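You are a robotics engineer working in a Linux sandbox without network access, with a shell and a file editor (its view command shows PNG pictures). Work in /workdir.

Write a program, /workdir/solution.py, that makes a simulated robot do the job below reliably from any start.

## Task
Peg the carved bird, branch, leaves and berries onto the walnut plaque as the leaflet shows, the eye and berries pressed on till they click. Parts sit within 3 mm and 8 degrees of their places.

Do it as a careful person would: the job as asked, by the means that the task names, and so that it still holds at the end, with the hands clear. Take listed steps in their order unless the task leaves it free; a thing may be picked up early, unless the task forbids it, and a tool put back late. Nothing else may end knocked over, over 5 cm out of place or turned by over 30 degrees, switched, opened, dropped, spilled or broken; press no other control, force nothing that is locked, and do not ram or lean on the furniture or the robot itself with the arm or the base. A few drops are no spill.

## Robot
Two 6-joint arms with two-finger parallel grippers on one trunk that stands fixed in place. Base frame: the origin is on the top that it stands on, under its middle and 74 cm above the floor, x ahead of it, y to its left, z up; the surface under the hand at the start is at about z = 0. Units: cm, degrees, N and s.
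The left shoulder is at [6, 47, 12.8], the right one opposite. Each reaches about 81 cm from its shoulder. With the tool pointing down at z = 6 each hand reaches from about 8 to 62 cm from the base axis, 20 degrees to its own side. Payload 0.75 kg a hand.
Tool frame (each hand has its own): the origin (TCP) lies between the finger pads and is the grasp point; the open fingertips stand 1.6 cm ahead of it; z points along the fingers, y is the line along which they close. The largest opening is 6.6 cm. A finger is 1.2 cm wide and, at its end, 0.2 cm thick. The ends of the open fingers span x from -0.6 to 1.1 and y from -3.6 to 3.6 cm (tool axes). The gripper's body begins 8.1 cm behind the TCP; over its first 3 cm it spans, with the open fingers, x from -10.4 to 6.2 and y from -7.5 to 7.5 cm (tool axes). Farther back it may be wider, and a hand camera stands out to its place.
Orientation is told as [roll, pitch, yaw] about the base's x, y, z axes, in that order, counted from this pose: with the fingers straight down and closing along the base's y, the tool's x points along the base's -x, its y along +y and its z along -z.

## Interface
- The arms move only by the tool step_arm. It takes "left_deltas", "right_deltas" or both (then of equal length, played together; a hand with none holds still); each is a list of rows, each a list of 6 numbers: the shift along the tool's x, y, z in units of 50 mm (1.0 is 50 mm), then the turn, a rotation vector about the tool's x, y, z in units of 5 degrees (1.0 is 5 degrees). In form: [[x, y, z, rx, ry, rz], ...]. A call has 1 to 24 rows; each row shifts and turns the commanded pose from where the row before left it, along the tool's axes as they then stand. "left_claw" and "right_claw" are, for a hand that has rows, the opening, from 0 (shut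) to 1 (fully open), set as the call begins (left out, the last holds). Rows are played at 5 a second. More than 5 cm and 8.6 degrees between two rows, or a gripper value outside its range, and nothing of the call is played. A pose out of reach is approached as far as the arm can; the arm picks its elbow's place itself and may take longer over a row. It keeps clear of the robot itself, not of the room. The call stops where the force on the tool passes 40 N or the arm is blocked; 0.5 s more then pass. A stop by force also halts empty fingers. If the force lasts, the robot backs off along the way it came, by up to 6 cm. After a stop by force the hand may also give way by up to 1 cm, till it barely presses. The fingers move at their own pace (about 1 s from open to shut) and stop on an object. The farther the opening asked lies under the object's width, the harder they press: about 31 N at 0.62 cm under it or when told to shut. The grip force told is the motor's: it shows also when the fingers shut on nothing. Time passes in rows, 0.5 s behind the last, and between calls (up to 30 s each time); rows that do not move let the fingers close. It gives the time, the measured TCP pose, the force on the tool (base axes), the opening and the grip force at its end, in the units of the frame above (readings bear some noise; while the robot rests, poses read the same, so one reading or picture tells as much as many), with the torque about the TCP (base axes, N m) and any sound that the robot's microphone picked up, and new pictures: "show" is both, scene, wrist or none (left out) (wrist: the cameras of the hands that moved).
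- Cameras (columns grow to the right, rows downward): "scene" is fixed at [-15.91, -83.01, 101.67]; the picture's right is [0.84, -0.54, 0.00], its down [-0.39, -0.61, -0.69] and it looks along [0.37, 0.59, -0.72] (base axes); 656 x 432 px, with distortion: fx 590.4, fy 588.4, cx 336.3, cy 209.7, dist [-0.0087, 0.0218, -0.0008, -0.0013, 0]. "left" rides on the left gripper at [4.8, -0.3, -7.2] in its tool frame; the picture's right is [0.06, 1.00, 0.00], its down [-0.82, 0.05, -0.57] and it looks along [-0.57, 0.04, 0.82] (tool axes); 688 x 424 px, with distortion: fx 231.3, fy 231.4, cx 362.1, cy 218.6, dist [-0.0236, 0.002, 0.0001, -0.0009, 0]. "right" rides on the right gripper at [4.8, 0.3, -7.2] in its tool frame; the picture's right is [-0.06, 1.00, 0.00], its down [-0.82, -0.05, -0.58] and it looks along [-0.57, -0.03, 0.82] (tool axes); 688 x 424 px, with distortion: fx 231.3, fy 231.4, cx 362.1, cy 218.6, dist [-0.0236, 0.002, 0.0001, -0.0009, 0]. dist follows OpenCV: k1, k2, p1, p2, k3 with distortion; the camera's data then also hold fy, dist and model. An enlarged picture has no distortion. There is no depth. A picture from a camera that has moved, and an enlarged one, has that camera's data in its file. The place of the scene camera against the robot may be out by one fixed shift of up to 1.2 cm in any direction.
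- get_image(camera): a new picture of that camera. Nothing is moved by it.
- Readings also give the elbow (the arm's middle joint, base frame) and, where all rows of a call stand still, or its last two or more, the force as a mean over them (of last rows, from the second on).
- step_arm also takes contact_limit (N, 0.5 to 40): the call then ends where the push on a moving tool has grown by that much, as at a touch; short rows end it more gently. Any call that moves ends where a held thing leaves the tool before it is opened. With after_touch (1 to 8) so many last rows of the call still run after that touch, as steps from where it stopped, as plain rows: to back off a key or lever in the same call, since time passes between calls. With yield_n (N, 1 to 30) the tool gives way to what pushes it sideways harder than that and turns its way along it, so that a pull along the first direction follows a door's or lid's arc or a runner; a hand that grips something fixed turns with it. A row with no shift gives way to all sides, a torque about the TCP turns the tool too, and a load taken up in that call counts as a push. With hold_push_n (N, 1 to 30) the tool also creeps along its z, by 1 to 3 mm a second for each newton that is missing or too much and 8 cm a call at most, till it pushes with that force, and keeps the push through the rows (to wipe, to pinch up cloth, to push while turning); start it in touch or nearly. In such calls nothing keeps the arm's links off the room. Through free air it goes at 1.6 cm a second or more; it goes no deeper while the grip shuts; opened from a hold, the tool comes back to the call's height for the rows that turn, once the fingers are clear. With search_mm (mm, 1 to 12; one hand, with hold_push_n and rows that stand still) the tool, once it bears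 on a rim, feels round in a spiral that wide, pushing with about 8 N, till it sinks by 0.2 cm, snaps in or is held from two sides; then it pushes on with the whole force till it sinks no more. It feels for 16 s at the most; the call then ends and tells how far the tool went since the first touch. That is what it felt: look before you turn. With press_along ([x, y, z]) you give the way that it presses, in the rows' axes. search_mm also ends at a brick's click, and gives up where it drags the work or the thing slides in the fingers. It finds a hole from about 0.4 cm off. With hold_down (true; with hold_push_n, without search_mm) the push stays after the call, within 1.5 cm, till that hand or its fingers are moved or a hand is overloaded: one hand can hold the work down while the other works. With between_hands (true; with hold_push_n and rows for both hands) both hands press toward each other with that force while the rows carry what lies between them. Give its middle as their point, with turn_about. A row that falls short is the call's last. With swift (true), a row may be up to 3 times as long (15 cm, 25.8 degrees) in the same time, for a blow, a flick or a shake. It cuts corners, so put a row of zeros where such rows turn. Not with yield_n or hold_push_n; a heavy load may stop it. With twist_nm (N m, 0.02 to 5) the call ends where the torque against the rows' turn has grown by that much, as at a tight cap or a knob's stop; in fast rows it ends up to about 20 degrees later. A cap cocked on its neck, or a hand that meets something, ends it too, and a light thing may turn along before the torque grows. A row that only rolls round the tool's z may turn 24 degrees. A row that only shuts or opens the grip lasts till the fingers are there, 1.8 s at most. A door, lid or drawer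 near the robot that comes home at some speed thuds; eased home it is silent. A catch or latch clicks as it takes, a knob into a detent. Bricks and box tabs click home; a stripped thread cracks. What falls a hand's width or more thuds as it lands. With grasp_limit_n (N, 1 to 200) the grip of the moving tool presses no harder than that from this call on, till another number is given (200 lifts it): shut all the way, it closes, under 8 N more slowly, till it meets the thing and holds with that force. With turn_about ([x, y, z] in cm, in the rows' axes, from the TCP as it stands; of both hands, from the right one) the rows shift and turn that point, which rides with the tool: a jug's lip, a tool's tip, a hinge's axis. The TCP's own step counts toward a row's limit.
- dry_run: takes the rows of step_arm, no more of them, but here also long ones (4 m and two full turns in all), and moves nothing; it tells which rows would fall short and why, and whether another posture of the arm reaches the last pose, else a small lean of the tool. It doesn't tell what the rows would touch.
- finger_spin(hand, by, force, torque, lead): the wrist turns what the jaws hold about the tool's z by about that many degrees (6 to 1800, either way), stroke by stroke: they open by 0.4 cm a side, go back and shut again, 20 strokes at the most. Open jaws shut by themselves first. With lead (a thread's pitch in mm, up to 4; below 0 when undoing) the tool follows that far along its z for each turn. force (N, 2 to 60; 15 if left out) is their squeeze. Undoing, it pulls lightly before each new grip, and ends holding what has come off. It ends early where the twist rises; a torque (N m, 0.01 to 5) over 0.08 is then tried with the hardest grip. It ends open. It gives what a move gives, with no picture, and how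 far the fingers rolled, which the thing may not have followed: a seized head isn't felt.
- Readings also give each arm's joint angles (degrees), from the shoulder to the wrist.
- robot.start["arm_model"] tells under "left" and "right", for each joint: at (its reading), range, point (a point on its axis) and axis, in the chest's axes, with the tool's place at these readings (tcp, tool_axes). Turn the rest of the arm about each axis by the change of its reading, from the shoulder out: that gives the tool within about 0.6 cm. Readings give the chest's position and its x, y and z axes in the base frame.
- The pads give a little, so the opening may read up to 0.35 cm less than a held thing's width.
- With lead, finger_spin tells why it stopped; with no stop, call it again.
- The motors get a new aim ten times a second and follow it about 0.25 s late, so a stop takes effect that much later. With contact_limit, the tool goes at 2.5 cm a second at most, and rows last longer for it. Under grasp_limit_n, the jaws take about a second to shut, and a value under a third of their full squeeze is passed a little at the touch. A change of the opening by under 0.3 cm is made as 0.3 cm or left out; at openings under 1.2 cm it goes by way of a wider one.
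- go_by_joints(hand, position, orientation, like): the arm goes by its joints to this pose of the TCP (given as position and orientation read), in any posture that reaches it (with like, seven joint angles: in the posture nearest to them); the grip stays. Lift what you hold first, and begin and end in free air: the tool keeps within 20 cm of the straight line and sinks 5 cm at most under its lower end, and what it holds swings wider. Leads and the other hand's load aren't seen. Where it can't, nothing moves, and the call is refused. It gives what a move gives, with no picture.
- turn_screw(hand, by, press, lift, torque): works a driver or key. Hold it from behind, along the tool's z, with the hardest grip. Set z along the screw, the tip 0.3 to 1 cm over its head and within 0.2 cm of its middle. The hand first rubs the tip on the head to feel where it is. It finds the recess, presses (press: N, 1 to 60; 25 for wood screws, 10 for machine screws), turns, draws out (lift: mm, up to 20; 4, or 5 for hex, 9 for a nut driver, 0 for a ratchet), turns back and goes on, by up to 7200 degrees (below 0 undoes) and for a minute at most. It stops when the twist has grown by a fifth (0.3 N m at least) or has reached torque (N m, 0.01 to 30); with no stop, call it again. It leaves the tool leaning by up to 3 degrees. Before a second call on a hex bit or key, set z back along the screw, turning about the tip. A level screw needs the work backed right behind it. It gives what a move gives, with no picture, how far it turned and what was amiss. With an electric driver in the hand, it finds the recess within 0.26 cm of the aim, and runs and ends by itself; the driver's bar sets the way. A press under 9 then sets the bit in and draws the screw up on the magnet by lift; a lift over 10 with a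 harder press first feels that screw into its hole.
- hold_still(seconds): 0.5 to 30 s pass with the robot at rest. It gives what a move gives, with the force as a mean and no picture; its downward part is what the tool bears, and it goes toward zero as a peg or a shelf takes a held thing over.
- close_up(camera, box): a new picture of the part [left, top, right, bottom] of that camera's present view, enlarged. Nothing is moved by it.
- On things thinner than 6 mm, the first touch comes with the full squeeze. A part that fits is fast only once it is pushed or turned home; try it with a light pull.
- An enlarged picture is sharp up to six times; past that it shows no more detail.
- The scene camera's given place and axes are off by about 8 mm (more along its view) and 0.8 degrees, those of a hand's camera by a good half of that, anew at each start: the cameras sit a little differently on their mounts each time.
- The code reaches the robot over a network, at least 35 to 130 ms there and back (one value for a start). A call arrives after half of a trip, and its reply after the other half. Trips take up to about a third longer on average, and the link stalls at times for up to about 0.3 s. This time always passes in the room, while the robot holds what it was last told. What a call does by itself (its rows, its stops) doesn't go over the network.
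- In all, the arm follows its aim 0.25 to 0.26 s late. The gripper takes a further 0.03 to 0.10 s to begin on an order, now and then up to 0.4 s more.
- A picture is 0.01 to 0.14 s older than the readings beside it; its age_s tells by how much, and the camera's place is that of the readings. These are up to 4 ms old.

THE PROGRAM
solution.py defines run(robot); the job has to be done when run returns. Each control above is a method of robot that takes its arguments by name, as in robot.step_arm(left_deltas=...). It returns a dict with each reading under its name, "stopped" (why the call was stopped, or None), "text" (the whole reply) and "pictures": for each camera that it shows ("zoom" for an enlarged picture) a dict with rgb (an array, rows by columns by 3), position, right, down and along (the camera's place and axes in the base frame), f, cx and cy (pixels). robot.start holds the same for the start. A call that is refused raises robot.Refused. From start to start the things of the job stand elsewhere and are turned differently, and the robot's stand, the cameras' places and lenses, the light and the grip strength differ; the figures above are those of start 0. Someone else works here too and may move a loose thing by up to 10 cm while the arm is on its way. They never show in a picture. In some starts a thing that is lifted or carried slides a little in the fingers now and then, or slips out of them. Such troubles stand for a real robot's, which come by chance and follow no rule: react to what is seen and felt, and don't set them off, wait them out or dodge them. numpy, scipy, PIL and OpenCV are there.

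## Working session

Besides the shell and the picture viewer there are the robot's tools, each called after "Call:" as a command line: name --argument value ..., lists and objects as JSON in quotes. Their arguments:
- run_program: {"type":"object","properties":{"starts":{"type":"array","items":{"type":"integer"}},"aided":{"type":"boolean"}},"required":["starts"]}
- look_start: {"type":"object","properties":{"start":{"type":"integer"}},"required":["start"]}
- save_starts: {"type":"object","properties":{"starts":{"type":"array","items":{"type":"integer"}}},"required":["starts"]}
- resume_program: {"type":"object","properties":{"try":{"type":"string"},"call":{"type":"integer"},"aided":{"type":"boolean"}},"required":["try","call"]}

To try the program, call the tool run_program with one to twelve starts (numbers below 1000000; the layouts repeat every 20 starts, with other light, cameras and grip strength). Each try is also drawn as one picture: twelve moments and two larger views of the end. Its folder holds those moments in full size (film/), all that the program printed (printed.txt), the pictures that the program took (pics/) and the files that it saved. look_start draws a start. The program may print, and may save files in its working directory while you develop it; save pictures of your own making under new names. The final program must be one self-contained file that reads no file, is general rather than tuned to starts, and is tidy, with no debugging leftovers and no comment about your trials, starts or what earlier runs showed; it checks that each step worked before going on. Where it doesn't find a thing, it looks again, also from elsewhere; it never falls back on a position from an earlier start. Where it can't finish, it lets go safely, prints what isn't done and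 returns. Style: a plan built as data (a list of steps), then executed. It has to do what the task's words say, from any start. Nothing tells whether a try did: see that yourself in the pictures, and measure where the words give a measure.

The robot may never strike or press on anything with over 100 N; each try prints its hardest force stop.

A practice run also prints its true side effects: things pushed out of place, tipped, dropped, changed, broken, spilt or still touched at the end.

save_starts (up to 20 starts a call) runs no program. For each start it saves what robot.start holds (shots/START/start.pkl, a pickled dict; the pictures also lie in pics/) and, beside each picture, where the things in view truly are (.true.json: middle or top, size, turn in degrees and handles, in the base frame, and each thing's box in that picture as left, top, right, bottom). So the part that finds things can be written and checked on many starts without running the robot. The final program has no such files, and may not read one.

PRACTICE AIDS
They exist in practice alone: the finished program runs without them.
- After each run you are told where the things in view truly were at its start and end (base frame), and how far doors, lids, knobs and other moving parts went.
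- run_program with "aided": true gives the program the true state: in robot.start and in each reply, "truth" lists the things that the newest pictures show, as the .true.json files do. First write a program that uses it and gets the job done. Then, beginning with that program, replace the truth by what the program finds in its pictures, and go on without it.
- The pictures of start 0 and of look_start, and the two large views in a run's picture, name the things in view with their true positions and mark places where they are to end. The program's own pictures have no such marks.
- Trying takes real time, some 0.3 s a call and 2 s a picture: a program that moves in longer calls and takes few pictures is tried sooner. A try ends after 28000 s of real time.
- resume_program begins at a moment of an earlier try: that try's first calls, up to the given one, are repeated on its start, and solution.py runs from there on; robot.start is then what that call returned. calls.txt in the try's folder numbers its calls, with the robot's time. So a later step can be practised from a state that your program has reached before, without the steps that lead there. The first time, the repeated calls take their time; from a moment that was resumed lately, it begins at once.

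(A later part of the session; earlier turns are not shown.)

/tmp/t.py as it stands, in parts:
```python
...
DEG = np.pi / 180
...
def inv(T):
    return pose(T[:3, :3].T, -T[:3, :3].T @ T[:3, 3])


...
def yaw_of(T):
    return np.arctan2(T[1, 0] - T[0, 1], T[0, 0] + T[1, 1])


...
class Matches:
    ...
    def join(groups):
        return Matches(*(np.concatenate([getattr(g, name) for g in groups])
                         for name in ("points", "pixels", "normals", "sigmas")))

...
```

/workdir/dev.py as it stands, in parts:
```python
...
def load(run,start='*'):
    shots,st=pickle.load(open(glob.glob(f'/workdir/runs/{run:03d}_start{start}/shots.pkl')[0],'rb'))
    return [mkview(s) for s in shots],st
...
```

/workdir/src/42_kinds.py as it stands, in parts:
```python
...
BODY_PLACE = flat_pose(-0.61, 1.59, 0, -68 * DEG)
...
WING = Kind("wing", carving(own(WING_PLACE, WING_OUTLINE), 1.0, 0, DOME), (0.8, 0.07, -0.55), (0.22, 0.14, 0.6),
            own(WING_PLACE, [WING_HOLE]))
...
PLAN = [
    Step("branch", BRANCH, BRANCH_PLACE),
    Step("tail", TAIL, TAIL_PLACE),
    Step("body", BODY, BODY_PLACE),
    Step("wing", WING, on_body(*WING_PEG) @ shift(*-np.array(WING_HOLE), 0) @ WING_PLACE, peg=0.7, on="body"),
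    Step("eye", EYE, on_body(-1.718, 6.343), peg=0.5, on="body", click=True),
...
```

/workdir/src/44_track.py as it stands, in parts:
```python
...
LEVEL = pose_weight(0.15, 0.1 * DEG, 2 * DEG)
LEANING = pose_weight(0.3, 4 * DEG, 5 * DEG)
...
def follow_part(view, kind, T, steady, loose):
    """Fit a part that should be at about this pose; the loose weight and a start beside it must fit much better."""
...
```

```bash
cd /workdir && cat src/80_worker.py src/90_run.py src/42_kinds.py
```

```text
# ------------------------------------------------------------------------- moving and looking

# Where the camera looks to find the parts, for the left hand: x, y in the plaque's frame, distance and hand yaw.
SURVEYS = [
    [(-6, 15, 25, 0)] + [(-21, y, 29, 0) for y in (18, 6.5, -4.5, -15.5)],
    [(x, y, 24, 0) for x, ys in ((-8, (-13, -1, 10, 17)), (-36, (21, 9, -3, -14))) for y in ys],
    [(x, y, 26, -60) for x, ys in ((-30, (-14, 2, 18)), (-17, (16, 0, -16)), (-4, (-12, 2, 15))) for y in ys],
]


class Worker:
    """Both arms at the bench.  One works at a time while the other rests."""

    def __init__(self, arms, bench):
        self.arms, self.bench = arms, bench
        self.busy, self.hold = None, None

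    @property
    def clicks(self):
        return sum(arm.clicks for arm in self.arms)

    def use(self, arm):
        if self.busy not in (None, arm):
            self.fly(self.busy, rest_pose(self.busy))
        self.busy = arm

    def fly(self, arm, goal, load=(), without=None):
        """Go up, across and down to a pose, no higher than is needed to stay clear; load rides with the tool."""
        heights = self.bench.heights(without)
        points, needs = hand_hull(arm.opening)
        hull = np.r_[points, np.reshape(load, (-1, 3))], np.r_[needs, np.zeros(len(load))]
        end = arm.joints_for(goal)
        if end is None:
            raise Setback("a pose is out of reach")
        routes = []
        for level, back in product((0, 8, 10.5, 14, 20, 26), (0, 5, 10, 16)):
            ends = [shift(0, 0, max(0, level - T[2, 3])) @ T for T in (arm.tool, goal)]
            inward = [shift(*back * unit([20 - T[0, 3], 30 * arm.sign - T[1, 3], 0])) @ T for T in ends]
            path = [arm.joints_for(T) for T in (ends[0], *inward, ends[1])]
            path = [arm.q if path[0] is None else path[0], *(q for q in path[1:] if q is not None), end]
            across = path[:-1] if len(path) > 2 and ends[1][2, 3] > goal[2, 3] else path
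            room = min(room_below(heights, arm.tool_at(q), hull) for a, b in zip(across, across[1:])
                       for q in np.linspace(a, b, 2 + int(abs(a - b).max() / (3 * DEG))))
            routes.append((min(room, 1.5), -len(routes), path))
            if room >= 1.5:
                break
        room, _, path = max(routes)
        if room < 1.5: log('tight route', room)  #DEV
        arm.travel([q for before, q in zip([arm.q, *path], path) if abs(q - before).max() > 0.3 * DEG] or [end])

    def face(self, arm, target, distance, yaw=None):
        """Bring the camera over a point, with the fingers beside the line of sight."""
        heights, hull, options = self.bench.heights(), hand_hull(WIDEST), []
        for turned, pitch in product(np.radians(np.arange(-180, 180, 15)), np.radians([10, 0, -10, -20, -30])):
            tool = hand_pose((0, 0, 0), turned, pitch)
            sight = tool[:3, :3] @ unit([-0.15, 0, 1])
            tool[:3, 3] = target - distance * sight - (tool @ inv(arm.fingers))[:3, 3]
            q = arm.joints_for(tool)
            if q is not None and room_below(heights, tool, hull) > 2:
                swing = abs(q[5] - arm.q[5]) / (120 * DEG) if yaw is None else abs(wrap(turned - yaw)) / (10 * DEG)
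                options.append(((np.arccos(-sight[2]) / (14 * DEG)) ** 2 + swing, len(options), tool))
        if options:
            self.use(arm)
            self.fly(arm, min(options)[2])
        return bool(options)

    def look(self, arm, points=None, margin=0.0):
        """A picture, with the mat's tone measured in it where the mat is in view."""
        view = arm.look(points, margin)
        height, width = view.hidden.shape
        pixels = np.stack(np.meshgrid(np.arange(4, width, 8), np.arange(4, height, 8)), -1)
        local = apply(inv(self.bench.plaque), view.ground(pixels, MAT_TOP))
        tones = view.tones[4::8, 4::8][view.shows(pixels) & within(local, BOARD, -1) & ~within(local, PLAQUE, 1)]
        tones = tones[(abs(tones - MAT_TONE) < [0.1, 0.15, 0.8]).all(1)]
        if len(tones) > 150:
            view.mat = arm.mat = np.median(tones, 0)
        view.s['mat'] = view.mat  #DEV
        return view

    def spot_parts(self, views, kinds, on_plaque):
        """What seem to be loose parts of these kinds in these views, the likeliest first."""
        bench, found, parts = self.bench, [], []
        for view in views:
            eye = view.camera[:2, 3]
            overhead = Overhead(view, eye - 27, eye + 27, MAT_TOP + 1.1, 6, bench.open_ground(on_plaque), bench.on_rim)
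            for kind in set(kinds):
                for score, middle, rotation in overhead.spot(kind, 0, kinds.count(kind) + 1):
                    middle = view.toward(middle, bench.floor(view.toward(middle, PLAQUE_TOP)) + 1.1) - 0.3 * UP
                    found.append(Part(kind, pose(rotation, middle) @ shift(*-kind.shape.middle), score))
        for part in sorted(found, key=lambda part: -part.score):
            rivals = [other for other in parts if other.kind is part.kind or other.score > 1.3 * part.score]
            if part.score > 0.2 and not any(other.overlaps(part) for other in rivals):
                parts.append(part)
        return parts

    def wide_look(self, arm, target, distance, yaw=None):
        """The views, one or none, of the bench around this point."""
        if not self.face(arm, target, distance, yaw):
            return []
        return [self.look(arm, [target], 0.62 * distance)]

    def survey(self, sweep):
        """Look over the whole bench, and note where parts seem to lie."""
        TAG[0] = 'survey'  #DEV
        bench, views = self.bench, []
        for arm in sorted(self.arms, key=lambda arm: arm is not self.busy):
            for x, y, distance, yaw in SURVEYS[sweep]:
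                target = apply(bench.plaque, [x * arm.sign, y, MAT_TOP - PLAQUE_TOP])
                views += self.wide_look(arm, target, distance, yaw * arm.sign * DEG)
        if not bench.loose and not bench.placed:
            bench.note_bystanders(views)
        bench.loose = self.spot_parts(views, [step.kind for step in PLAN if step.name not in bench.placed], sweep > 0)
        log('survey', sweep, np.round(bench.leaflet), len(bench.duster), '; '.join(f'{p.kind.name} {p.middle[0]:.0f},{p.middle[1]:.0f} {p.score:.2f}' for p in bench.loose))  #DEV

    def arms_for(self, point):
        return sorted(self.arms, key=lambda arm: -arm.sign * point[1] - 6 * (arm is self.busy))

    def search_around(self, kind, point):
        """Look for a part that has gone from this point; what is new there is tried first."""
        TAG[0] = 'around'  #DEV
        views = next(filter(None, (self.wide_look(arm, point, 27) for arm in self.arms_for(point))), [])
        for part in self.spot_parts(views, [kind] * 3, True):
            if not any(other.kind is kind and other.overlaps(part) for other in self.bench.loose):
                part.urgent = part.score > 0.35
                self.bench.loose.append(part)
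                log('around', where(kind, part.pose), part.score)  #DEV

    def inspect(self, part):
        """Look closely at what seems to be a part; tells whether it is one, and sets its pose."""
        TAG[0] = 'inspect'  #DEV
        bench, kind = self.bench, part.kind
        size, best = kind.shape.size[0], 0.6
        for distance, span in ((14, 1.5), (17, 3)):
            facing = (arm for arm in self.arms_for(part.middle) if self.face(arm, part.middle, distance + 0.6 * size))
            arm = next(facing, None)
            if arm is None:
                break
            view = self.look(arm, [part.middle], 0.5 * size + span)
            score, T = read_part(view, kind, part.pose, span, bench)
            log('inspect', score, where(kind, T))  #DEV
            mark(view, kind, inv(view.camera) @ T); view.s['expected'] = part.pose  #DEV
            if score > best:
                best, part.pose, part.score = score, T, 1.0
            if not 0.25 < score < 0.8:
                break
            bench.unclear.append(Part(kind, T))
        bench.unclear = [other for other in bench.unclear if best <= 0.6 or not other.overlaps(part)]
        return best > 0.6

    def find(self, kind):
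        """A loose part of this kind, freshly seen."""
        for sweep, least in ((None, 0.35), (0, 0.3), (1, 0.2), (2, 0.2)):
            if sweep is not None:
                self.survey(sweep)
            for _ in range(5):
                candidates = [part for part in self.bench.loose if part.kind is kind and part.score > least]
                if not candidates:
                    break
                part = max(candidates, key=lambda part: (part.urgent, part.score))
                if self.inspect(part):
                    return part
                self.bench.loose.remove(part)
                if sweep is None and part.score > 0.6:
                    self.search_around(kind, part.middle)
        raise Failure(f"no loose {kind.name} was found")

    def track(self, arm, kind, T, steady, loose, covered=()):
        """See a part anew that should be at about this pose; gives its pose, a score and the view."""
        view = self.look(arm, apply(T, kind.shape.corners), 0.6)
        for other in covered:
            view.hidden |= grown(other.kind.shape.mask(view, inv(view.camera) @ other.pose), 3)
        seen, score = follow_part(view, kind, inv(view.camera) @ T, steady, loose)
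        mark(view, kind, seen, inv(view.camera) @ T)  #DEV
        log('track', kind.name, score, tw(inv(T) @ view.camera @ seen))  #DEV
        return view.camera @ seen, score, view

    def locate_plaque(self, arm, hold=None):
        """The plaque's pose as this arm sees it from where it stands."""
        bench, view = self.bench, self.look(arm)
        if hold:
            view.hidden |= grown(hold.kind.shape.mask(view, arm.fingers @ hold.pose), 4)
        T, share = fit_assembly(view, inv(view.camera) @ bench.plaque, bench.placed)
        mark(view, 'plaque', T)  #DEV
        log('plaque', share, tw(inv(bench.plaque) @ view.camera @ T))  #DEV
        bench.plaque_lost = share < 0.4
        if bench.plaque_lost:
            raise Setback("the plaque was not seen")
        plaque = view.camera @ T
        if np.linalg.norm(plaque[:2, 3] - bench.plaque[:2, 3]) > 0.2:
            bench.plaque = flat_pose(*plaque[:2, 3], PLAQUE_TOP, yaw_of(plaque))
        return plaque

    def find_plaque(self):
        """Find the plaque anew from well above, in case the board has moved."""
        TAG[0] = 'replaque'  #DEV
        bench = self.bench
        for arm, distance in product(self.arms_for(bench.plaque[:3, 3]), (22, 28)):
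            if self.face(arm, bench.plaque[:3, 3], distance):
                view = self.look(arm)
                yaws = yaw_of(bench.plaque) + np.radians(np.arange(-30, 31, 2))
                _, rough = search_plaque(view, bench.plaque[:2, 3], 26, yaws)
                for guess in (bench.plaque, flat_pose(*view.toward(rough[:3, 3], PLAQUE_TOP), yaw_of(rough))):
                    T, share = fit_assembly(view, inv(view.camera) @ guess, bench.placed)
                    log('find plaque', share, tw(inv(bench.plaque) @ view.camera @ T))  #DEV
                    if share > 0.45:
                        T = view.camera @ T
                        bench.plaque, bench.plaque_lost = flat_pose(*T[:2, 3], PLAQUE_TOP, yaw_of(T)), False
                        return
        raise Failure("the plaque is not to be found")


def still_seated(worker, step):
    """Look once more at a part that was placed, and from a second side where the first view is in doubt."""
    bench = worker.bench
    place = bench.placed[step.name].pose
    for target, distance in ((bench.plaque, 21), (bench.plaque @ place, 16), (bench.plaque @ place, 13)):
        if any(worker.face(arm, target[:3, 3], distance) for arm in worker.arms_for(target[:3, 3])):
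            error = seat_error(worker, step, place)
            if error is not None and np.hypot(*error[:2]) < 0.25 and abs(error[5]) < 6 * DEG:
                return True
    return False


def review(worker):
    """Check the finished plaque, and take off the list of placed parts what no longer sits there."""
    for _ in range(3):
        try:
            if worker.bench.plaque_lost:
                worker.find_plaque()
            for step in [step for step in PLAN if not still_seated(worker, step)]:
                log('UNSEATED', step.name)  #DEV
                del worker.bench.placed[step.name]
            return
        except Setback:
            log('SETBACK', sys.exc_info()[1])  #DEV
            recover(worker)
    raise Failure("the finished plaque could not be checked")


def stand_clear(worker):
    """Lay down what is still held, and take the busy hand back to its rest."""
    try:
        if worker.hold:
            recover(worker)
    except Failure:
        worker.busy.set_opening(WIDEST)
    try:
        worker.use(None)
    except Setback:
        print("A hand could not go back to its rest.")


def run(robot):
    arms = [Arm(robot, side) for side in ("left", "right")]
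    worker = Worker(arms, None)
    try:
        worker.bench = Bench(calibrate(arms))
        for _ in range(3):
            for step in PLAN:
                if step.name not in worker.bench.placed:
                    fit_step(worker, step)
            review(worker)
            if len(worker.bench.placed) == len(PLAN):
                break
    except (Failure, Setback, robot.Refused) as trouble:
        print(f"Stopped: {trouble}.")
    stand_clear(worker)
    undone = [step.name for step in PLAN if not worker.bench or step.name not in worker.bench.placed]
    print("Not done: " + ", ".join(undone) + "." if undone else "All parts are on the plaque.")


@dataclass(eq=False)
class Kind:
    """A kind of part.  Its own frame has the origin under the grip point and x along the part's length."""
    name: str
    shape: Shape
    tone: tuple          # its tone less the mat's
    spread: tuple        # how much that varies
    holes: list          # x, y of the holes in its underside
    rolls: tuple = (0, 180, 90, -90)      # the ways it can lie, in degrees about x
    round: bool = False
    grip_points: tuple = (-0.6, 0, 0.6)   # where along x the fingers may take it


def own(place, points):
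    """Points of the plaque's plane in the frame of the part that has this place."""
    return apply(inv(place), lift(points, 0))[:, :2]


DOME = ((1, 0.17), (0.62, 0.34), (0.2, 0.4))
BODY_HEIGHT = 1.6
BRANCH_PLACE = flat_pose(-5.0, -3.36, 0, 7.2 * DEG)
TAIL_PLACE = flat_pose(2.1, -4.4, 0, -73 * DEG)
BODY_PLACE = flat_pose(-0.61, 1.59, 0, -68 * DEG)
WING_PLACE = flat_pose(0.0, -0.44, 0, -59.4 * DEG)
WING_PEG, WING_HOLE = (0.269, 1.726), (0.096, -0.165)
WING_OUTLINE = [(1.587, -3.099), (-0.101, -2.11), (-1.123, -0.677), (-1.518, 0.546), (-1.301, 1.736),
                (-0.388, 2.128), (0.613, 1.417), (1.511, -0.1), (1.802, -1.691)]

BRANCH = Kind("branch", carving(own(BRANCH_PLACE, INLAYS["branch"]), 1.23, 0.014), (0.28, 0.24, 0.45),
              (0.11, 0.12, 0.35), own(BRANCH_PLACE, [(-8.658, -4.177), (-2.439, -3.029)]),
              grip_points=(-2.2, -1, 0, 1, 2.2))
TAIL = Kind("tail", carving(own(TAIL_PLACE, INLAYS["tail"]), 1.1, 0.006, DOME), (0.49, 0.29, -0.2), (0.1, 0.13, 0.4),
            own(TAIL_PLACE, [(2.171, -4.789)]))
BODY = Kind("body", carving(own(BODY_PLACE, INLAYS["body"]), 1.23, 0.018), (0.12, -0.02, 0.6), (0.09, 0.08, 0.35),
            own(BODY_PLACE, [(-1.811, 4.884), (0.179, 0.225)]), (0, 180))
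WING = Kind("wing", carving(own(WING_PLACE, WING_OUTLINE), 1.0, 0, DOME), (0.8, 0.07, -0.55), (0.22, 0.14, 0.6),
            own(WING_PLACE, [WING_HOLE]))
LEAF = Kind("leaf", carving(LEAF_INLAY, 1.1, 0, DOME), (-0.05, 0.48, 0.1), (0.1, 0.2, 0.6), [(-0.05, 0)])
EYE = Kind("eye", bead([(0.5, 0), (0.5, 0.75), (0.3, 1.0)]), (0.0, -0.25, -0.95), (0.2, 0.16, 0.45),
           [(0, 0)], (0, 90, 180), True, (0,))
BERRY = Kind("berry", bead([(0.7, 0), (0.8, 0.2), (0.8, 1.05), (0.6, 1.47), (0.25, 1.59)]), (0.95, -0.05, -0.55),
             (0.35, 0.14, 0.7), [(0, 0)], (0, 90), True, (0,))
KINDS = [BRANCH, TAIL, BODY, WING, LEAF, EYE, BERRY]  #DEV


@dataclass(eq=False)
class Step:
    """One part of the leaflet: where it belongs on the plaque, or on the earlier step that carries its peg."""
    name: str
    kind: Kind
    place: np.ndarray
    peg: float = 0.9     # height of its peg
    on: str = None
    click: bool = False


def on_body(x, y):
    return inv(BODY_PLACE) @ shift(x, y, BODY_HEIGHT)


PLAN = [
    Step("branch", BRANCH, BRANCH_PLACE),
    Step("tail", TAIL, TAIL_PLACE),
    Step("body", BODY, BODY_PLACE),
    Step("wing", WING, on_body(*WING_PEG) @ shift(*-np.array(WING_HOLE), 0) @ WING_PLACE, peg=0.7, on="body"),
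    Step("eye", EYE, on_body(-1.718, 6.343), peg=0.5, on="body", click=True),
    *[Step(f"leaf {i + 1}", LEAF, flat_pose(x, y, 0, yaw * DEG)) for i, (x, y, yaw) in enumerate(LEAF_PLACES)],
    *[Step(f"berry {i + 1}", BERRY, shift(x, y, 0), click=True)
      for i, (x, y) in enumerate([(-5.058, -6.785), (4.697, 1.224), (5.387, -2.185)])],
]
```

```bash
cd /workdir && cat src/55_servo.py src/44_track.py
```

```text
# How far each joint's aim lies from its angle while it turns down and while it turns up.
LAG = np.radians([[-0.17, -1.7, -0.5, -0.25, -0.2, -0.25], [0.17, 0.35, 0.5, 0.25, 0.3, 0.25]])
# The torque, in N cm, that each joint gives for a radian between its aim and its angle.
STIFFNESS = np.array([4300, 26500, 22700, 1040, 3700, 1040])
STILL = [0.0] * 6
ROW_UNITS = np.repeat([5, 5 * DEG], 3)
WIDEST = 6.6
HARDEST_PUSH = 34


def approach(tool):
    """The steepest way up that slides along the pads."""
    return unit(UP - tool[2, 1] * tool[:3, 1])


class Arm:
    """One arm with its camera.  Poses are true ones: the readings corrected by self.errors."""

    def __init__(self, robot, side):
        self.robot, self.side, self.sign = robot, side, 1 if side == "left" else -1
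        self.chain = Chain(robot.start, side)
        self.lens = robot.start["pictures"][side]
        self.mount = inv(read_tool(robot.start, side)) @ View(self.lens).read
        self.fingers = inv(self.mount)
        self.errors = np.zeros(15)
        self.mat = MAT_TONE
        self.clicks = 0
        self.note(robot.start)
        self.aim = self.q + LAG.mean(0)

    def note(self, reply):
        angles = np.radians(reply[self.side + "_joint angles"])[JOINTS]
        q = self.chain.inverse(read_tool(reply, self.side), angles)
        self.q = angles if q is None else q
        self.opening = reply[self.side + "_gripper_width"]
        self.force = np.array(reply[self.side + "_contact_force"])
        self.listen(reply)
        self.reply = reply  #DEV
        odd(self, reply)  #DEV

    def listen(self, reply):
        """Count the catches that have taken, less those that have come out again."""
        for line in reply["text"].splitlines():
            if line.startswith("heard"):
                self.clicks += line.count("snap") + line.count("click") - line.count("pop")

    def camera_at(self, q, errors):
        return shift(*errors[6:9]) @ self.chain.forward(q + errors[:6]) @ self.mount @ from_twist(errors[9:])

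    def tool_at(self, q):
        return self.camera_at(q, self.errors) @ self.fingers

    @property
    def tool(self):
        return self.tool_at(self.q)

    @property
    def camera(self):
        return self.camera_at(self.q, self.errors)

    def reading_for(self, tool):
        """The pose that the robot reads when the tool is truly at this one."""
        return shift(*-self.errors[6:9]) @ tool @ inv(self.mount @ from_twist(self.errors[9:]) @ self.fingers)

    def joints_for(self, tool):
        """The joint readings that bring the tool to this pose, or None where it is out of easy reach."""
        q = self.chain.solve(self.reading_for(tool))
        return None if q is None else q - self.errors[:6]

    def rows_between(self, start, end, stride):
        """Rows for step_arm that lead the aim from these joint angles to those, each joint at an even pace."""
        count = 1
        while True:
            poses = [self.chain.forward(aim) for aim in np.linspace(start, end, count + 1)]
            steps = np.array([twist(inv(a) @ b) for a, b in zip(poses, poses[1:])])
            excess = (np.linalg.norm(steps.reshape(-1, 2, 3), axis=2) / [stride, 8 * DEG]).max()
            if excess <= 1:
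                return (steps / ROW_UNITS).tolist()
            count = int(count * excess) + 1

    def play(self, aims, stride=4.0):
        """Lead the motors' aim through these joint angles."""
        rows = [row for a, b in zip([self.aim, *aims], aims) for row in self.rows_between(a, b, stride)]
        rows += [STILL] * (len(rows) > 1)
        for first in range(0, len(rows), 24):
            reply = self.robot.step_arm(**{self.side + "_deltas": rows[first:first + 24]})
            self.note(reply)
            if reply["stopped"] or "out of reach" in reply["text"]:
                log('STOP', [l for l in reply['text'].splitlines() if 'reach' in l], np.round(self.q / DEG), np.round(np.array(aims) / DEG).tolist())  #DEV
                self.aim = self.q
                raise Setback("the arm was stopped")
        self.aim = aims[-1]

    def travel(self, path, stride=4.0):
        """Go through these joint angles, aiming beyond each by what the joints' friction holds back."""
        self.play([q + np.where(end > start, LAG[1], LAG[0])
                   for start, end in zip([self.q, *path], path) for q in (start, end)], stride)

    def go(self, tool, stride=4.0):
        """Go straight to a pose; one that is close by need not be within easy reach."""
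        q = self.joints_for(tool)
        if q is None:
            q = self.chain.inverse(self.reading_for(tool), self.q)
            if q is None or abs(q - self.q).max() > 25 * DEG:
                raise Setback("a pose is out of reach")
            q -= self.errors[:6]
        self.travel([q], stride)

    def nudge(self, offset, rotation=(0, 0, 0)):
        """Shift and turn the aim a little, in the base's axes."""
        T = self.chain.forward(self.aim)
        aim = self.chain.inverse(pose(turn(rotation) @ T[:3, :3], T[:3, 3] + offset), self.aim)
        if aim is None:
            raise Setback("a pose is out of reach")
        self.play([aim], 1.0)

    def miss(self, goal, point, down=0.0):
        """How far a point of the tool is from the line on which the fingers come down to goal."""
        error = apply(goal, point) - apply(self.tool, point)
        way = approach(goal)
        return error[:2] + way[:2] / way[2] * max(0.0, -error[2] - down)

    def steer(self, goal, point, down, slack=0.0):
        """One short step that lowers the aim and draws a point of the tool to within slack of its line."""
        error = self.miss(goal, point, down)
        error *= max(0.0, 1 - slack / (np.linalg.norm(error) + 1e-9))
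        askew = turn_vector(goal[:3, :3] @ self.tool[:3, :3].T)
        trace(self, 'steer', apply(goal, point) - apply(self.tool, point), goal)  #DEV
        self.nudge([*np.clip(0.7 * error, -0.4, 0.4), -down], 0.5 * askew * (np.linalg.norm(askew) > 1.2 * DEG))

    def centre(self, goal, point, tolerance):
        """Bring a point of the tool straight over its place."""
        for _ in range(10):
            if np.linalg.norm(self.miss(goal, point)) < tolerance:
                break
            self.steer(goal, point, 0)

    def height_over(self, goal, point):
        return (apply(self.tool, point) - apply(goal, point))[2]

    def lower(self, goal, point, until, push, slack=0.0):
        """Go down until the point is so high over its place, or the hand pushes so hard; gives the height left."""
        free, clicks = np.clip(self.force[2], 4, 8), self.clicks
        for _ in range(40):
            before = self.height_over(goal, point)
            if before < until + 0.08 or self.force[2] > free + push or self.clicks > clicks:
                break
            self.steer(goal, point, np.clip(0.4 * (before - until), 0.18, 0.25 if slack else 0.6), slack)
            if before - self.height_over(goal, point) > 0.08:
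                free = np.clip(self.force[2], 2, 8)
        return self.height_over(goal, point)

    def lean(self, aim):
        """Change the push on what the hand bears on; tells whether it went without a stop, which ends the push."""
        try:
            self.play([aim], 1.0)
        except Setback:
            return False
        return True

    def bear_down(self, point, pushes):
        """Press straight down with a point of the tool, harder and harder, until a catch takes or the point slips off.

        Each joint gives just its torque for the force, so the hand yields sideways and does not cock the part.
        """
        clicks, start = self.clicks, apply(self.tool, point)
        lag = np.where(np.arange(6) == 1, LAG[1], LAG.mean(0))
        for push in pushes:
            _, axes, points = self.chain.frames(self.q + self.errors[:6])
            torques = np.cross(axes, apply(self.tool, point) - self.errors[6:9] - points) @ (-push * UP)
            stopped = not self.lean(self.q + lag + torques / STIFFNESS)
            log('  bear', push, np.round(apply(self.tool, point), 2), self.force, self.clicks - clicks)  #DEV
            slipped = np.hypot(*(apply(self.tool, point) - start)[:2]) > 0.45
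            if stopped or slipped or self.clicks > clicks or self.force[2] > HARDEST_PUSH:
                break

    def ease(self):
        """Take back most of the push, without moving and without pulling."""
        self.lean(0.35 * self.aim + 0.65 * (self.q + LAG.mean(0)))

    def set_opening(self, opening, squeeze=None):
        """Open or shut the fingers; a squeeze that is given holds from now on."""
        order = {self.side + "_deltas": [STILL], self.side + "_claw": float(np.clip(opening / WIDEST, 0, 1))}
        self.note(self.robot.step_arm(**order, **{"grasp_limit_n": squeeze} if squeeze else {}))

    def look(self, points=None, margin=0.0):
        """An enlarged picture of the part of the view that holds these points."""
        camera = self.camera
        height, width = self.lens["rgb"].shape[:2]
        box = np.array([60, 0, width - 28, height - 64])
        if points is not None:
            X = apply(inv(camera), points)
            depth = np.maximum(X[:, 2:], 1)
            pixels = X[:, :2] / depth * self.lens["f"] + [self.lens["cx"], self.lens["cy"]]
            spare = margin * self.lens["f"] / depth
            size = np.array([width, height])
            low, high = np.clip((pixels - spare).min(0), 0, size), np.clip((pixels + spare).max(0), 0, size)
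            half = size / 2 * np.clip(((high - low) / size).max(), 1 / 6, 1)
            middle = np.clip((low + high) / 2, half, size - half)
            box = np.r_[middle - half, middle + half]
        reply = self.robot.close_up(camera=self.side, box=np.rint(box).astype(int).tolist())
        self.listen(reply)
        view = View(reply["pictures"]["zoom"])
        view.camera, view.mat = camera, self.mat
        view.hidden = finger_mask(view, self.fingers, self.opening)
        keep(self, view, reply)  #DEV
        return view


EDGE_GAIN = np.array([1.5, 1.2, 0.5], np.float32)
# How far an edge is sought in each round of a fit.
NEAR_REACHES = (0.12, 0.08, 0.06)
FAR_REACHES = (0.5, 0.35, 0.25, 0.15, 0.1, 0.06)
# Weights for fitting a part: one that lies or sits level, one that may lean, and one that stands on its side.
LEVEL = pose_weight(0.15, 0.1 * DEG, 2 * DEG)
LEANING = pose_weight(0.3, 4 * DEG, 5 * DEG)
ON_SIDE = pose_weight((0.3, 0.02, 0.3), 3 * DEG, 2 * DEG)


def likeness(tones, tone, spread):
    return np.exp(-0.5 * (((tones - tone) / spread) ** 2).sum(-1)).astype(np.float32)


def edge_field(layers, floor):
    """Each pixel's edge as a vector at twice its angle, of a length near one where the edge is clear."""
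    gx, gy = (np.atleast_3d(cv2.Sobel(layers, -1, *order, scale=1 / 8)) for order in ((1, 0), (0, 1)))
    xx, yy, xy = (gx * gx).sum(2), (gy * gy).sum(2), (gx * gy).sum(2)
    return np.dstack([xx - yy, 2 * xy]) / (xx + yy + floor ** 2)[..., None]


@lru_cache(maxsize=None)
def templates(kind, roll, scale):
    """For each yaw of a part that lies with this roll: its rotation, and its face and edges as seen from above."""
    half, fine, result = int((kind.shape.size.max() / 2 + 0.9) * scale), 4, []
    for yaw in range(0, 360, 360 if kind.round and roll != 90 else 30 if kind.round else 6 if half > 4 * scale else 10):
        rotation = turn([0, 0, yaw * DEG]) @ turn([roll * DEG, 0, 0])
        corners = (kind.shape.corners - kind.shape.middle) @ rotation.T
        face = kind.shape.draw((fine * (2 * half + 1),) * 2, (corners[:, :2] * scale + half + 0.5) * fine - 0.5)
        face = cv2.resize(face.astype(np.float32), None, fx=1 / fine, fy=1 / fine, interpolation=cv2.INTER_AREA)
        edges, face = edge_field(face, 0.3), cv2.erode(face, np.ones((2, 2)))
        result.append((rotation, face / face.sum(), edges / np.linalg.norm(edges, axis=2).sum()))
    return result


class Overhead:
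    """A view redrawn as seen from straight above, on the level z."""

    def __init__(self, view, low, high, z, scale, allowed, on_rim=None):
        self.scale = scale
        self.grid = lift(np.stack(np.meshgrid(*(np.arange(a, b, 1 / scale) for a, b in zip(low, high))), -1), z)
        X = apply(inv(view.camera), self.grid)
        pixels = view.project(X)
        self.seen = view.shows(pixels) & (X[..., 2] > 1) & allowed(self.grid)
        blur = max(0.7, 0.4 * view.f / (view.camera[2, 3] - z) / scale)
        self.tones = sample(cv2.GaussianBlur(view.tones, (0, 0), blur), pixels) - view.mat.astype(np.float32)
        self.edges = edge_field(self.tones * EDGE_GAIN, 0.02) * self.seen[..., None]
        if on_rim:
            self.edges[on_rim(self.grid)] = 0

    def spot(self, kind, roll, count):
        """The best places for a part with this roll: score, middle and rotation of each."""
        like = np.sqrt(likeness(self.tones, kind.tone, kind.spread)) * self.seen
        options = templates(kind, roll, self.scale)
        half = len(options[0][1]) // 2
        left, top, width, height = cv2.boundingRect((cv2.blur(like, (3, 3)) > 0.4).astype(np.uint8))
        if not width:
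            return []
        like, edges = (cv2.copyMakeBorder(layer, *[half] * 4, cv2.BORDER_CONSTANT)[
            top:top + height + 2 * half, left:left + width + 2 * half] for layer in (like, self.edges))
        scores = np.array([cv2.matchTemplate(like, face, cv2.TM_CCORR) * cv2.matchTemplate(edges, outline, cv2.TM_CCORR)
                           for _, face, outline in options])
        best, found = scores.max(0), []
        for _ in range(count):
            row, column = np.unravel_index(best.argmax(), best.shape)
            rotation = options[scores[:, row, column].argmax()][0]
            found.append((best[row, column], self.grid[top + row, left + column], rotation))
            cv2.circle(best, (int(column), int(row)), int(0.45 * kind.shape.size.max() * self.scale), -1, -1)
        return found


def match_edges(view, kind, T, reach):
    """Look for a part's edges within reach of where this pose puts them; also tells which samples are outline."""
    index, pixels, normals, outline = kind.shape.edges(view, T)
    reach = max(2.0, reach * view.f / np.linalg.norm(T[:3, 3]))
    step = max(0.5, reach / 12)
    offsets = np.arange(-reach - 5 * step, reach + 5.1 * step, step)
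    line = pixels[:, None] + normals[:, None] * offsets[:, None]
    tones = sum(sample(view.tones, line + k * (1 + step) * normals[:, None, ::-1] * [1, -1]) for k in (-1, 0, 1)) / 3
    change = 10 * np.linalg.norm(gaussian_filter1d(tones, 2, axis=1, order=1) * EDGE_GAIN, axis=2)
    like = likeness(gaussian_filter1d(tones, 1, axis=1) - view.mat, kind.tone, np.multiply(kind.spread, (1.3, 1.3, 3)))
    inner, outer = np.roll(like, 4, 1), np.roll(like, -4, 1)
    fitting = (0.15 + inner) * np.where(outline[:, None], 1.2 - np.minimum(outer / (inner + 0.05), 1), 0.2 + outer)
    score = np.minimum(change, 0.5 + 0.3 * change) * fitting * np.exp(-0.5 * (offsets / reach) ** 2)
    place, _ = peak(change, score * (abs(offsets) < reach + step))
    strength = change[np.arange(len(place)), np.rint(place).astype(int)]
    found = pixels + normals * (offsets[0] + step * place)[:, None]
    exact = outline & (kind.shape.points[index, 2] < kind.shape.carved_above)
    sigmas = np.where(exact, 1.0, 2.0) * np.clip(0.3 / (strength + 1e-6), 0.7, 2)
    good = (strength > 0.1) & view.shows(found)
    return Matches(kind.shape.points[index], found, normals, np.where(good, sigmas, np.inf)), outline


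def axes(pixels):
    """The two main directions of a cloud of pixels."""
    return np.linalg.eigh(np.cov(pixels.T))[1].T if len(pixels) > 2 else np.eye(2)


def fit_part(view, kind, T, weight, reaches):
    """Refine a part's pose in the camera's frame; gives it with a score from 0 to 1."""
    prior = T
    for reach in reaches:
        matches, _ = match_edges(view, kind, T, reach)
        T, _ = solve_pose(view, T, matches, prior, weight, max(1, 0.4 * reach * view.f / np.linalg.norm(T[:3, 3])))
    matches, outline = match_edges(view, kind, T, 0.06)
    slack = np.where(matches.points[:, 2] < kind.shape.carved_above, 0.015, 0.04)
    tolerance = np.maximum(0.8, slack * view.f / np.linalg.norm(T[:3, 3]))
    fits = np.isfinite(matches.sigmas) / (1 + (matches.errors(view, T) / tolerance) ** 4)
    sides = [outline & (matches.normals @ way > 0.7) for way in np.r_[axes(matches.pixels), -axes(matches.pixels)]]
    weakest = min([fits[side].mean() for side in sides if side.sum() > 4], default=0)
    inside = cv2.erode(kind.shape.mask(view, T), np.ones((5, 5))) > view.hidden
    like = likeness(view.tones[inside][::7] - view.mat, kind.tone, np.multiply(kind.spread, (1.3, 1.3, 3))) > 0.1
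    found, coloured = fits[outline].sum() / max(outline.sum(), 25), like.sum() / (0.7 * len(like) + 1)
    return T, found * min(1, 0.6 + 0.7 * weakest) * min(1, coloured)


def hole_contrast(view, kind, T):
    """How much darker the part's holes look than the face around them, or None where they face away."""
    if unit(inv(T)[:3, 3] - kind.shape.middle)[2] > -0.3:
        return None
    circle = np.c_[np.cos(np.arange(8) * np.pi / 4), np.sin(np.arange(8) * np.pi / 4)]
    rim = min(0.62, 0.42 * kind.shape.size[1])
    inside, around = (sample(view.tones[..., 2], view.project(apply(T, lift(
        np.array(kind.holes)[:, None] + radius * circle, 0)))) for radius in (0.3 * rim, rim))
    return np.median(around) - np.median(inside)


def follow_part(view, kind, T, steady, loose):
    """Fit a part that should be at about this pose; the loose weight and a start beside it must fit much better."""
    def fitted(start, weight, reaches, handicap):
        return *fit_part(view, kind, start, weight, reaches), handicap

    fits = [fitted(T, steady, NEAR_REACHES, 0), fitted(T, steady, FAR_REACHES, 0.03),
            fitted(T, loose, NEAR_REACHES, 0.08), fitted(T, loose, FAR_REACHES, 0.12)]
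    if max(score for _, score, _ in fits) < 0.75:
        fits += [fitted(T @ shift(x, y, 0), steady, FAR_REACHES, 0.1)
                 for x, y in ((0.6, 0), (-0.6, 0), (0, 0.5), (0, -0.5))]
    return max(fits, key=lambda fit: fit[1] - fit[2])[:2]


def about(point, rotation):
    return shift(*point) @ pose(turn(rotation)) @ shift(*-np.asarray(point))


def levelled(kind, T):
    """The same pose made exactly level, if it is nearly so."""
    up = np.sign(T[2, 2]) * T[:3, 2]
    nearly = up[2] > np.cos((14 if kind.round else 5.5) * DEG)
    return about(apply(T, kind.shape.middle), np.cross(up, UP)) @ T if nearly else T


def on_side(kind, T):
    return not kind.round and abs(T[2, 2]) < 0.35


def leanings(view, kind, T):
    """The ways in which a part that looks like this from above might lean."""
    middle = apply(T, kind.shape.middle)
    if on_side(kind, T):
        return [about(middle, lean * DEG * T[:3, 2]) @ T for lean in (-13, 13)]
    return [shift(*view.toward(middle, middle[2] + 1.5 * lean) - middle)
            @ about(middle, lean * np.array([np.cos(way), np.sin(way), 0])) @ T
            for way, lean in product(np.radians(np.arange(0, 360, 60)), np.radians([16, 32]))]


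def read_part(view, kind, expected, span, bench):
    """Try each way in which a part can lie near the expected pose; gives the best score and pose."""
    def fitted(guess, handicap=0.0):
        weight = ON_SIDE if on_side(kind, guess) else pose_weight(0.3, 4 * DEG, 10 * DEG)
        T, score = fit_part(view, kind, inv(view.camera) @ guess, weight, FAR_REACHES)
        hole = hole_contrast(view, kind, T)
        if VERBOSE: print('   ',round(score,2),hole and round(hole,2),np.round(apply(view.camera@T,kind.shape.middle),2),round(tilt_of(view.camera@T)/DEG),round(np.arctan2(*(view.camera@T)[1::-1,0])/DEG))  #DEV
        return score - handicap + (0 if hole is None else np.clip(hole - 0.25, -0.2, 0.2)), view.camera @ T

    near = apply(expected, kind.shape.middle)
    low, high = (near[:2] + sign * (span + kind.shape.size.max() / 2 + 0.5) for sign in (-1, 1))
    overhead = Overhead(view, low, high, bench.floor(near) + 0.7 * kind.shape.size[2], 12 if kind.round else 6,
                        bench.open_ground(True), bench.on_rim)
    guesses = []
    for roll in kind.rolls:
        for score, middle, rotation in overhead.spot(kind, roll, 1):
            middle = view.toward(middle, bench.floor(middle) + np.ptp(kind.shape.corners @ rotation[2]) / 2)
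            yaws = [0, 180] if not kind.round else [0, 60, 120, 180, 240, 300] if roll == 90 else [0]
            guesses += [(score, pose(turn([0, 0, yaw * DEG]) @ rotation, middle) @ shift(*-kind.shape.middle))
                        for yaw in yaws]
    guesses = [guess for score, guess in guesses if score > 0.6 * max(score for score, _ in guesses)]
    results = [fitted(guess) for guess in guesses] + [fitted(expected, 0.05)]
    if not kind.round and 0.1 < max(score for score, _ in results) < 0.9:
        results += [fitted(leaning, 0.03) for guess in guesses for leaning in leanings(view, kind, guess)]
    score, T = max(results, key=lambda result: result[0])
    return score, levelled(kind, T)


def fit_assembly(view, T, placed):
    """Refine the plaque's pose in the camera's frame by its inlay and its parts; also gives the share found."""
    samples, prior, hidden = line_samples(plaque_lines(placed)), T, view.hidden
    for reach in (0.4, 0.3, 0.2, 0.12, 0.1):
        masks = {name: grown(part.kind.shape.mask(view, T @ part.pose), 2) for name, part in placed.items()}
        lines, count = match_lines(view, T, samples, reach, np.max([hidden, *masks.values()], 0))
        groups = [lines]
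        for name, part in placed.items():
            if masks[name].any():
                view.hidden = np.max([hidden] + [mask for other, mask in masks.items() if other != name], 0)
                matches, outline = match_edges(view, part.kind, T @ part.pose, reach)
                groups.append(Matches(apply(part.pose, matches.points)[outline], matches.pixels[outline],
                                      matches.normals[outline], 2 * matches.sigmas[outline]))
                count += outline.sum()
        view.hidden = hidden
        matches = Matches.join(groups)
        T, _ = solve_pose(view, T, matches, prior, pose_weight(0.2, 0.3 * DEG, 0.6 * DEG),
                          max(1, 0.4 * reach * view.f / np.linalg.norm(T[:3, 3])))
    view.dev = matches  #DEV
    return T, ((abs(matches.errors(view, T)) < 1.2) & np.isfinite(matches.sigmas)).sum() / max(count, 40)
```

```bash
cd /workdir && cat lg.sh; cat sh.py; for s in 30 31 38; do echo == $s; grep -n "seat \|DONE" runs/035_start$s/log.txt | grep -i "wing\|DONE" | cut -c1-150; done
```

```text
#!/bin/bash
# lg.sh run start : the notable lines of a log
f=$(ls /workdir/runs/$(printf %03d $1)_start$2/log.txt)
awk '/ fingers | steer |REPLY None \[.heard: snap.\]|\] DONE/ {next}
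/\] track / {if ($6+0>0.62) next}
/\] plaque / {if ($5+0>0.55) next}
/\] inspect / {if ($5+0>0.8 && $NF+0<5) next}
/\] MOVE/ {if (/final/) next}
/\] gripped/ {if (!/[ \[-][3-9]\.[0-9].*mm/ && ($7-$5<0.25) && ($5-$7<0.1)) next}
/\] seat / {if (!/[ \[-][2-9]\.[0-9]?[] ]/) next}
/\] entered/ {if (/\(0, 0, 0\) -?0\.[01]/) next}
/\] pushed/ {if ($NF==1) next}
/ bear / {if ($NF!=1 || $5+0<14) next}
{print}' $f | sed 's/  */ /g' | cut -c1-${3:-130}; tail -1 $f | cut -c1-40
"""sh.py run start idx... : shows shots with their fits"""
from dev import *
KN={k.name:k for k in KINDS}
def overlay(v,r=None):
    im=bgr(v)
    for name,T in v.s.get('fits',[]):
        if name=='plaque':
            p=line_samples(plaque_lines(),.3)[0];X=apply(T,p);dots(im,v.project(X)[X[:,2]>1],(255,0,255),r=r or 1)
        else:
            ix,u,n,o=KN[name].shape.edges(v,T);dots(im,u[o],r=r or 1.5);dots(im,u[~o],(255,255,0),r=r or 1.5)
    return im
if __name__=='__main__':
    vs,_=load(int(sys.argv[1]),sys.argv[2]);ix=[]
    for a in sys.argv[3:]:
        ix+=list(range(int(a.split('-')[0]),int(a.split('-')[-1])+1))
    ims=[]
    for i in ix:
        im=overlay(vs[i]);cv2.putText(im,f's{i}',(4,26),0,.9,(255,255,255),2);ims.append(im)
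    n=len(ix);cols=min(n,2 if n<5 else 3 if n<10 else 4);mont(ims,cols,min(688,1400//cols))
== 30
19:[116 s34 156s] DONE branch
35:[165 s43 199s] DONE tail
51:[224 s52 248s] DONE body
66:[265 s61 288s] seat wing [-0.2 -0.4 -0.4  0.   0.   0.1]
67:[265 s61 288s] DONE wing
96:[326 s73 352s] DONE eye
112:[369 s82 398s] DONE leaf 1
128:[418 s91 445s] DONE leaf 2
154:[507 s106 527s] DONE leaf 3
179:[580 s119 601s] DONE leaf 4
195:[620 s128 636s] DONE leaf 5
211:[677 s137 689s] DONE berry 1
227:[724 s146 736s] DONE berry 2
244:[770 s155 779s] DONE berry 3
256:[782 s163 787s] seat wing [-0.3  0.5 -1.4 -0.   0.  -4.1]
== 31
20:[106 s35 154s] DONE branch
36:[160 s44 204s] DONE tail
52:[209 s53 255s] DONE body
67:[257 s62 302s] seat wing [ 0.  -0.2 -0.1 -0.  -0.  -0.2]
68:[257 s62 302s] DONE wing
85:[303 s71 346s] DONE eye
101:[351 s80 395s] DONE leaf 1
117:[401 s89 449s] DONE leaf 2
133:[438 s98 485s] DONE leaf 3
157:[506 s111 562s] DONE leaf 4
182:[580 s124 640s] DONE leaf 5
199:[626 s133 683s] DONE berry 1
215:[670 s142 733s] DONE berry 2
237:[783 s181 854s] DONE berry 3
249:[795 s189 862s] seat wing [-0.9  0.2 -1.5 -0.   0.  -4.7]
== 38
33:[128 s43 184s] DONE branch
50:[180 s52 237s] DONE tail
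71:[244 s63 296s] DONE body
86:[297 s72 342s] seat wing [-0.2 -0.6 -0.4  0.   0.  -0.7]
87:[297 s72 342s] DONE wing
128:[413 s88 456s] DONE eye
144:[463 s97 505s] DONE leaf 1
160:[516 s106 555s] DONE leaf 2
176:[556 s115 597s] DONE leaf 3
199:[631 s128 671s] DONE leaf 4
229:[747 s145 801s] DONE leaf 5
246:[789 s154 843s] DONE berry 1
264:[841 s163 891s] DONE berry 2
281:[886 s172 933s] DONE berry 3
293:[898 s180 940s] seat wing [-0.8  0.9 -0.9 -0.   0.  -3.8]
```

```bash
cd /workdir && cat dev.py | head -60; cat > t_wing.py <<'EOF'
from dev import *
st={s.name:s for s in PLAN}
for start in (30,31,38):
    vs,_=load(35,str(start))
    print('==',start)
    out=[]
    for i,v in enumerate(vs):
        for name,T in v.s.get('fits',[]):
            if name=='plaque' and i>55:
                place=BODY_PLACE@st['wing'].place
                W,score=follow_part(v,WING,T@place,LEVEL,LEANING)
                if score>0.6: out.append(f"{i}:{v.s.get('tag','')}:{yaw_of(inv(T@place)@W)/DEG:.1f}")
    print(' '.join(out))
EOF
python t_wing.py
```

```text
import glob,pickle,sys,time
for _f in sorted(glob.glob('/workdir/src/*.py')): exec(compile(open(_f).read(),_f,'exec'))
from scipy.optimize import least_squares
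np.set_printoptions(precision=3,suppress=True,linewidth=200)
VERBOSE=0
def log(*a): print(*a)
PLQ=flat_pose(32.7,0,3.0,-90*DEG)
def mkview(s):
    p=dict(s);p['rgb']=cv2.imdecode(s['rgb'],1)[...,::-1];v=View(p);v.s=s;v.tag=s.get('tag');v.hand=s.get('hand')
    if 'mat' in s: v.mat=s['mat']
    if 'camera' in s: v.camera=s['camera'];v.hidden=finger_mask(v,s['fingers'],s['opening'])
    return v
def load(run,start='*'):
    shots,st=pickle.load(open(glob.glob(f'/workdir/runs/{run:03d}_start{start}/shots.pkl')[0],'rb'))
    return [mkview(s) for s in shots],st
def bgr(v): return np.ascontiguousarray(v.rgb[...,::-1].astype('u1'))
def mont(ims,cols,w=None,out='/workdir/pics/m.png'):
    if w: ims=[cv2.resize(i,(w,int(i.shape[0]*w/i.shape[1])),interpolation=cv2.INTER_AREA) for i in ims]
    h=max(i.shape[0] for i in ims);w=max(i.shape[1] for i in ims)
    ims=[np.pad(i,((0,h-i.shape[0]),(0,w-i.shape[1]),(0,0))) for i in ims]
    while len(ims)%cols: ims.append(ims[0]*0)
    cv2.imwrite(out,np.vstack([np.hstack(ims[r:r+cols]) for r in range(0,len(ims),cols)]))
def dots(im,px,c=(0,255,255),k=1,r=1):
    for u in px:
        if np.isfinite(u).all() and abs(u).max()<5000: cv2.circle(im,tuple(np.rint(((u+.5)*k-.5)*16).astype(int)),int(r*16),c,-1,cv2.LINE_AA,4)
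def locate(v):
    sc,P=search_plaque(v,[32.7,0],16,np.radians(np.arange(-102,-77,2)))
    T,info,sh=fit_plaque(v,inv(v.camera)@P,pose_weight(2,6*DEG));v.camera=PLQ@inv(T);return sh
NAMES={'carved branch':BRANCH,'carved tail':TAIL,'carved bird body':BODY,'carved wing':WING,'carved leaf':LEAF,'eye bead':EYE,'wooden berry':BERRY}
import json
def truths(st): return [t for t in json.load(open(f'/workdir/shots/{st%20}/pics/000_scene.true.json'))['things'] if t['name'] in NAMES]
def setmat(v):
    g=lift(np.stack(np.meshgrid(np.arange(21,52,.5),np.arange(-35,35,.5)),-1),1.2);X=apply(inv(v.camera),g);px=v.project(X)
    t=sample(v.tones,px)[v.shows(px)&(X[...,2]>1)];t=t[(abs(t[:,0]+.08)<.08)&(abs(t[:,1]-.11)<.13)]
    if len(t)>30: v.mat=np.median(t,0)
def allowed(g):
    x,y=g[...,0],g[...,1];return ~((abs(x-32.7)<11)&(abs(y)<14.5))&~((x>53.5)&(abs(y+2)<24))&(np.hypot(x,y)>9)
== 30
59:peg:-0.7 60:verify:-0.6 66:peg:0.2 68:peg:0.1 69:verify:-1.6 72:verify:-0.7 81:verify:-0.8 102:peg:-0.9 124:peg:-0.8 126:peg:-0.8 127:verify:-0.8 136:verify:-2.7 142:peg:-1.1 144:peg:-1.1 145:verify:-5.2 154:verify:-3.1 156:verify:-4.8 158:verify:-4.8 160:verify:-4.8 162:verify:-4.8 164:verify:-4.8 166:verify:-4.8 168:verify:-4.8 170:verify:-4.8 172:verify:-4.8 174:verify:-4.8 176:verify:-4.8 178:verify:-3.7 180:verify:-4.8 182:verify:-4.8
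== 31
61:verify:-0.3 67:peg:-0.1 69:peg:0.2 70:verify:0.4 79:verify:0.5 94:peg:-0.2 96:peg:-0.2 97:verify:0.4 120:peg:0.6 122:peg:1.1 123:verify:0.5 132:verify:-1.6 138:peg:0.5 140:peg:0.5 141:verify:-4.9 180:verify:-3.6 182:verify:-4.8 184:verify:-4.8 186:verify:-4.9 188:verify:-4.8 190:verify:-4.8 192:verify:-4.9 194:verify:-4.9 196:verify:-4.8 198:verify:-4.8 200:verify:-4.9 202:verify:-4.9 204:verify:-4.0 206:verify:-4.9 208:verify:-4.9
== 38
70:peg:-1.0 71:verify:-0.9 81:peg:-1.3 83:peg:-1.5 84:verify:-0.8 87:verify:-0.5 96:verify:-0.1 105:verify:-0.5 111:peg:0.2 113:peg:-0.1 114:verify:-0.2 141:peg:-0.3 143:peg:-0.4 144:verify:-0.3 150:peg:-0.8 152:peg:-1.0 153:verify:-0.6 159:peg:-0.7 161:peg:-0.6 162:verify:-4.9 168:peg:-4.6 171:verify:-4.5 173:verify:-4.8 175:verify:-4.8 177:verify:-4.8 179:verify:-4.8 181:verify:-4.8 183:verify:-4.8 185:verify:-4.8 187:verify:-4.8 189:verify:-4.8 191:verify:-4.8 193:verify:-4.8 195:verify:-3.8 197:verify:-4.8 199:verify:-4.8
```

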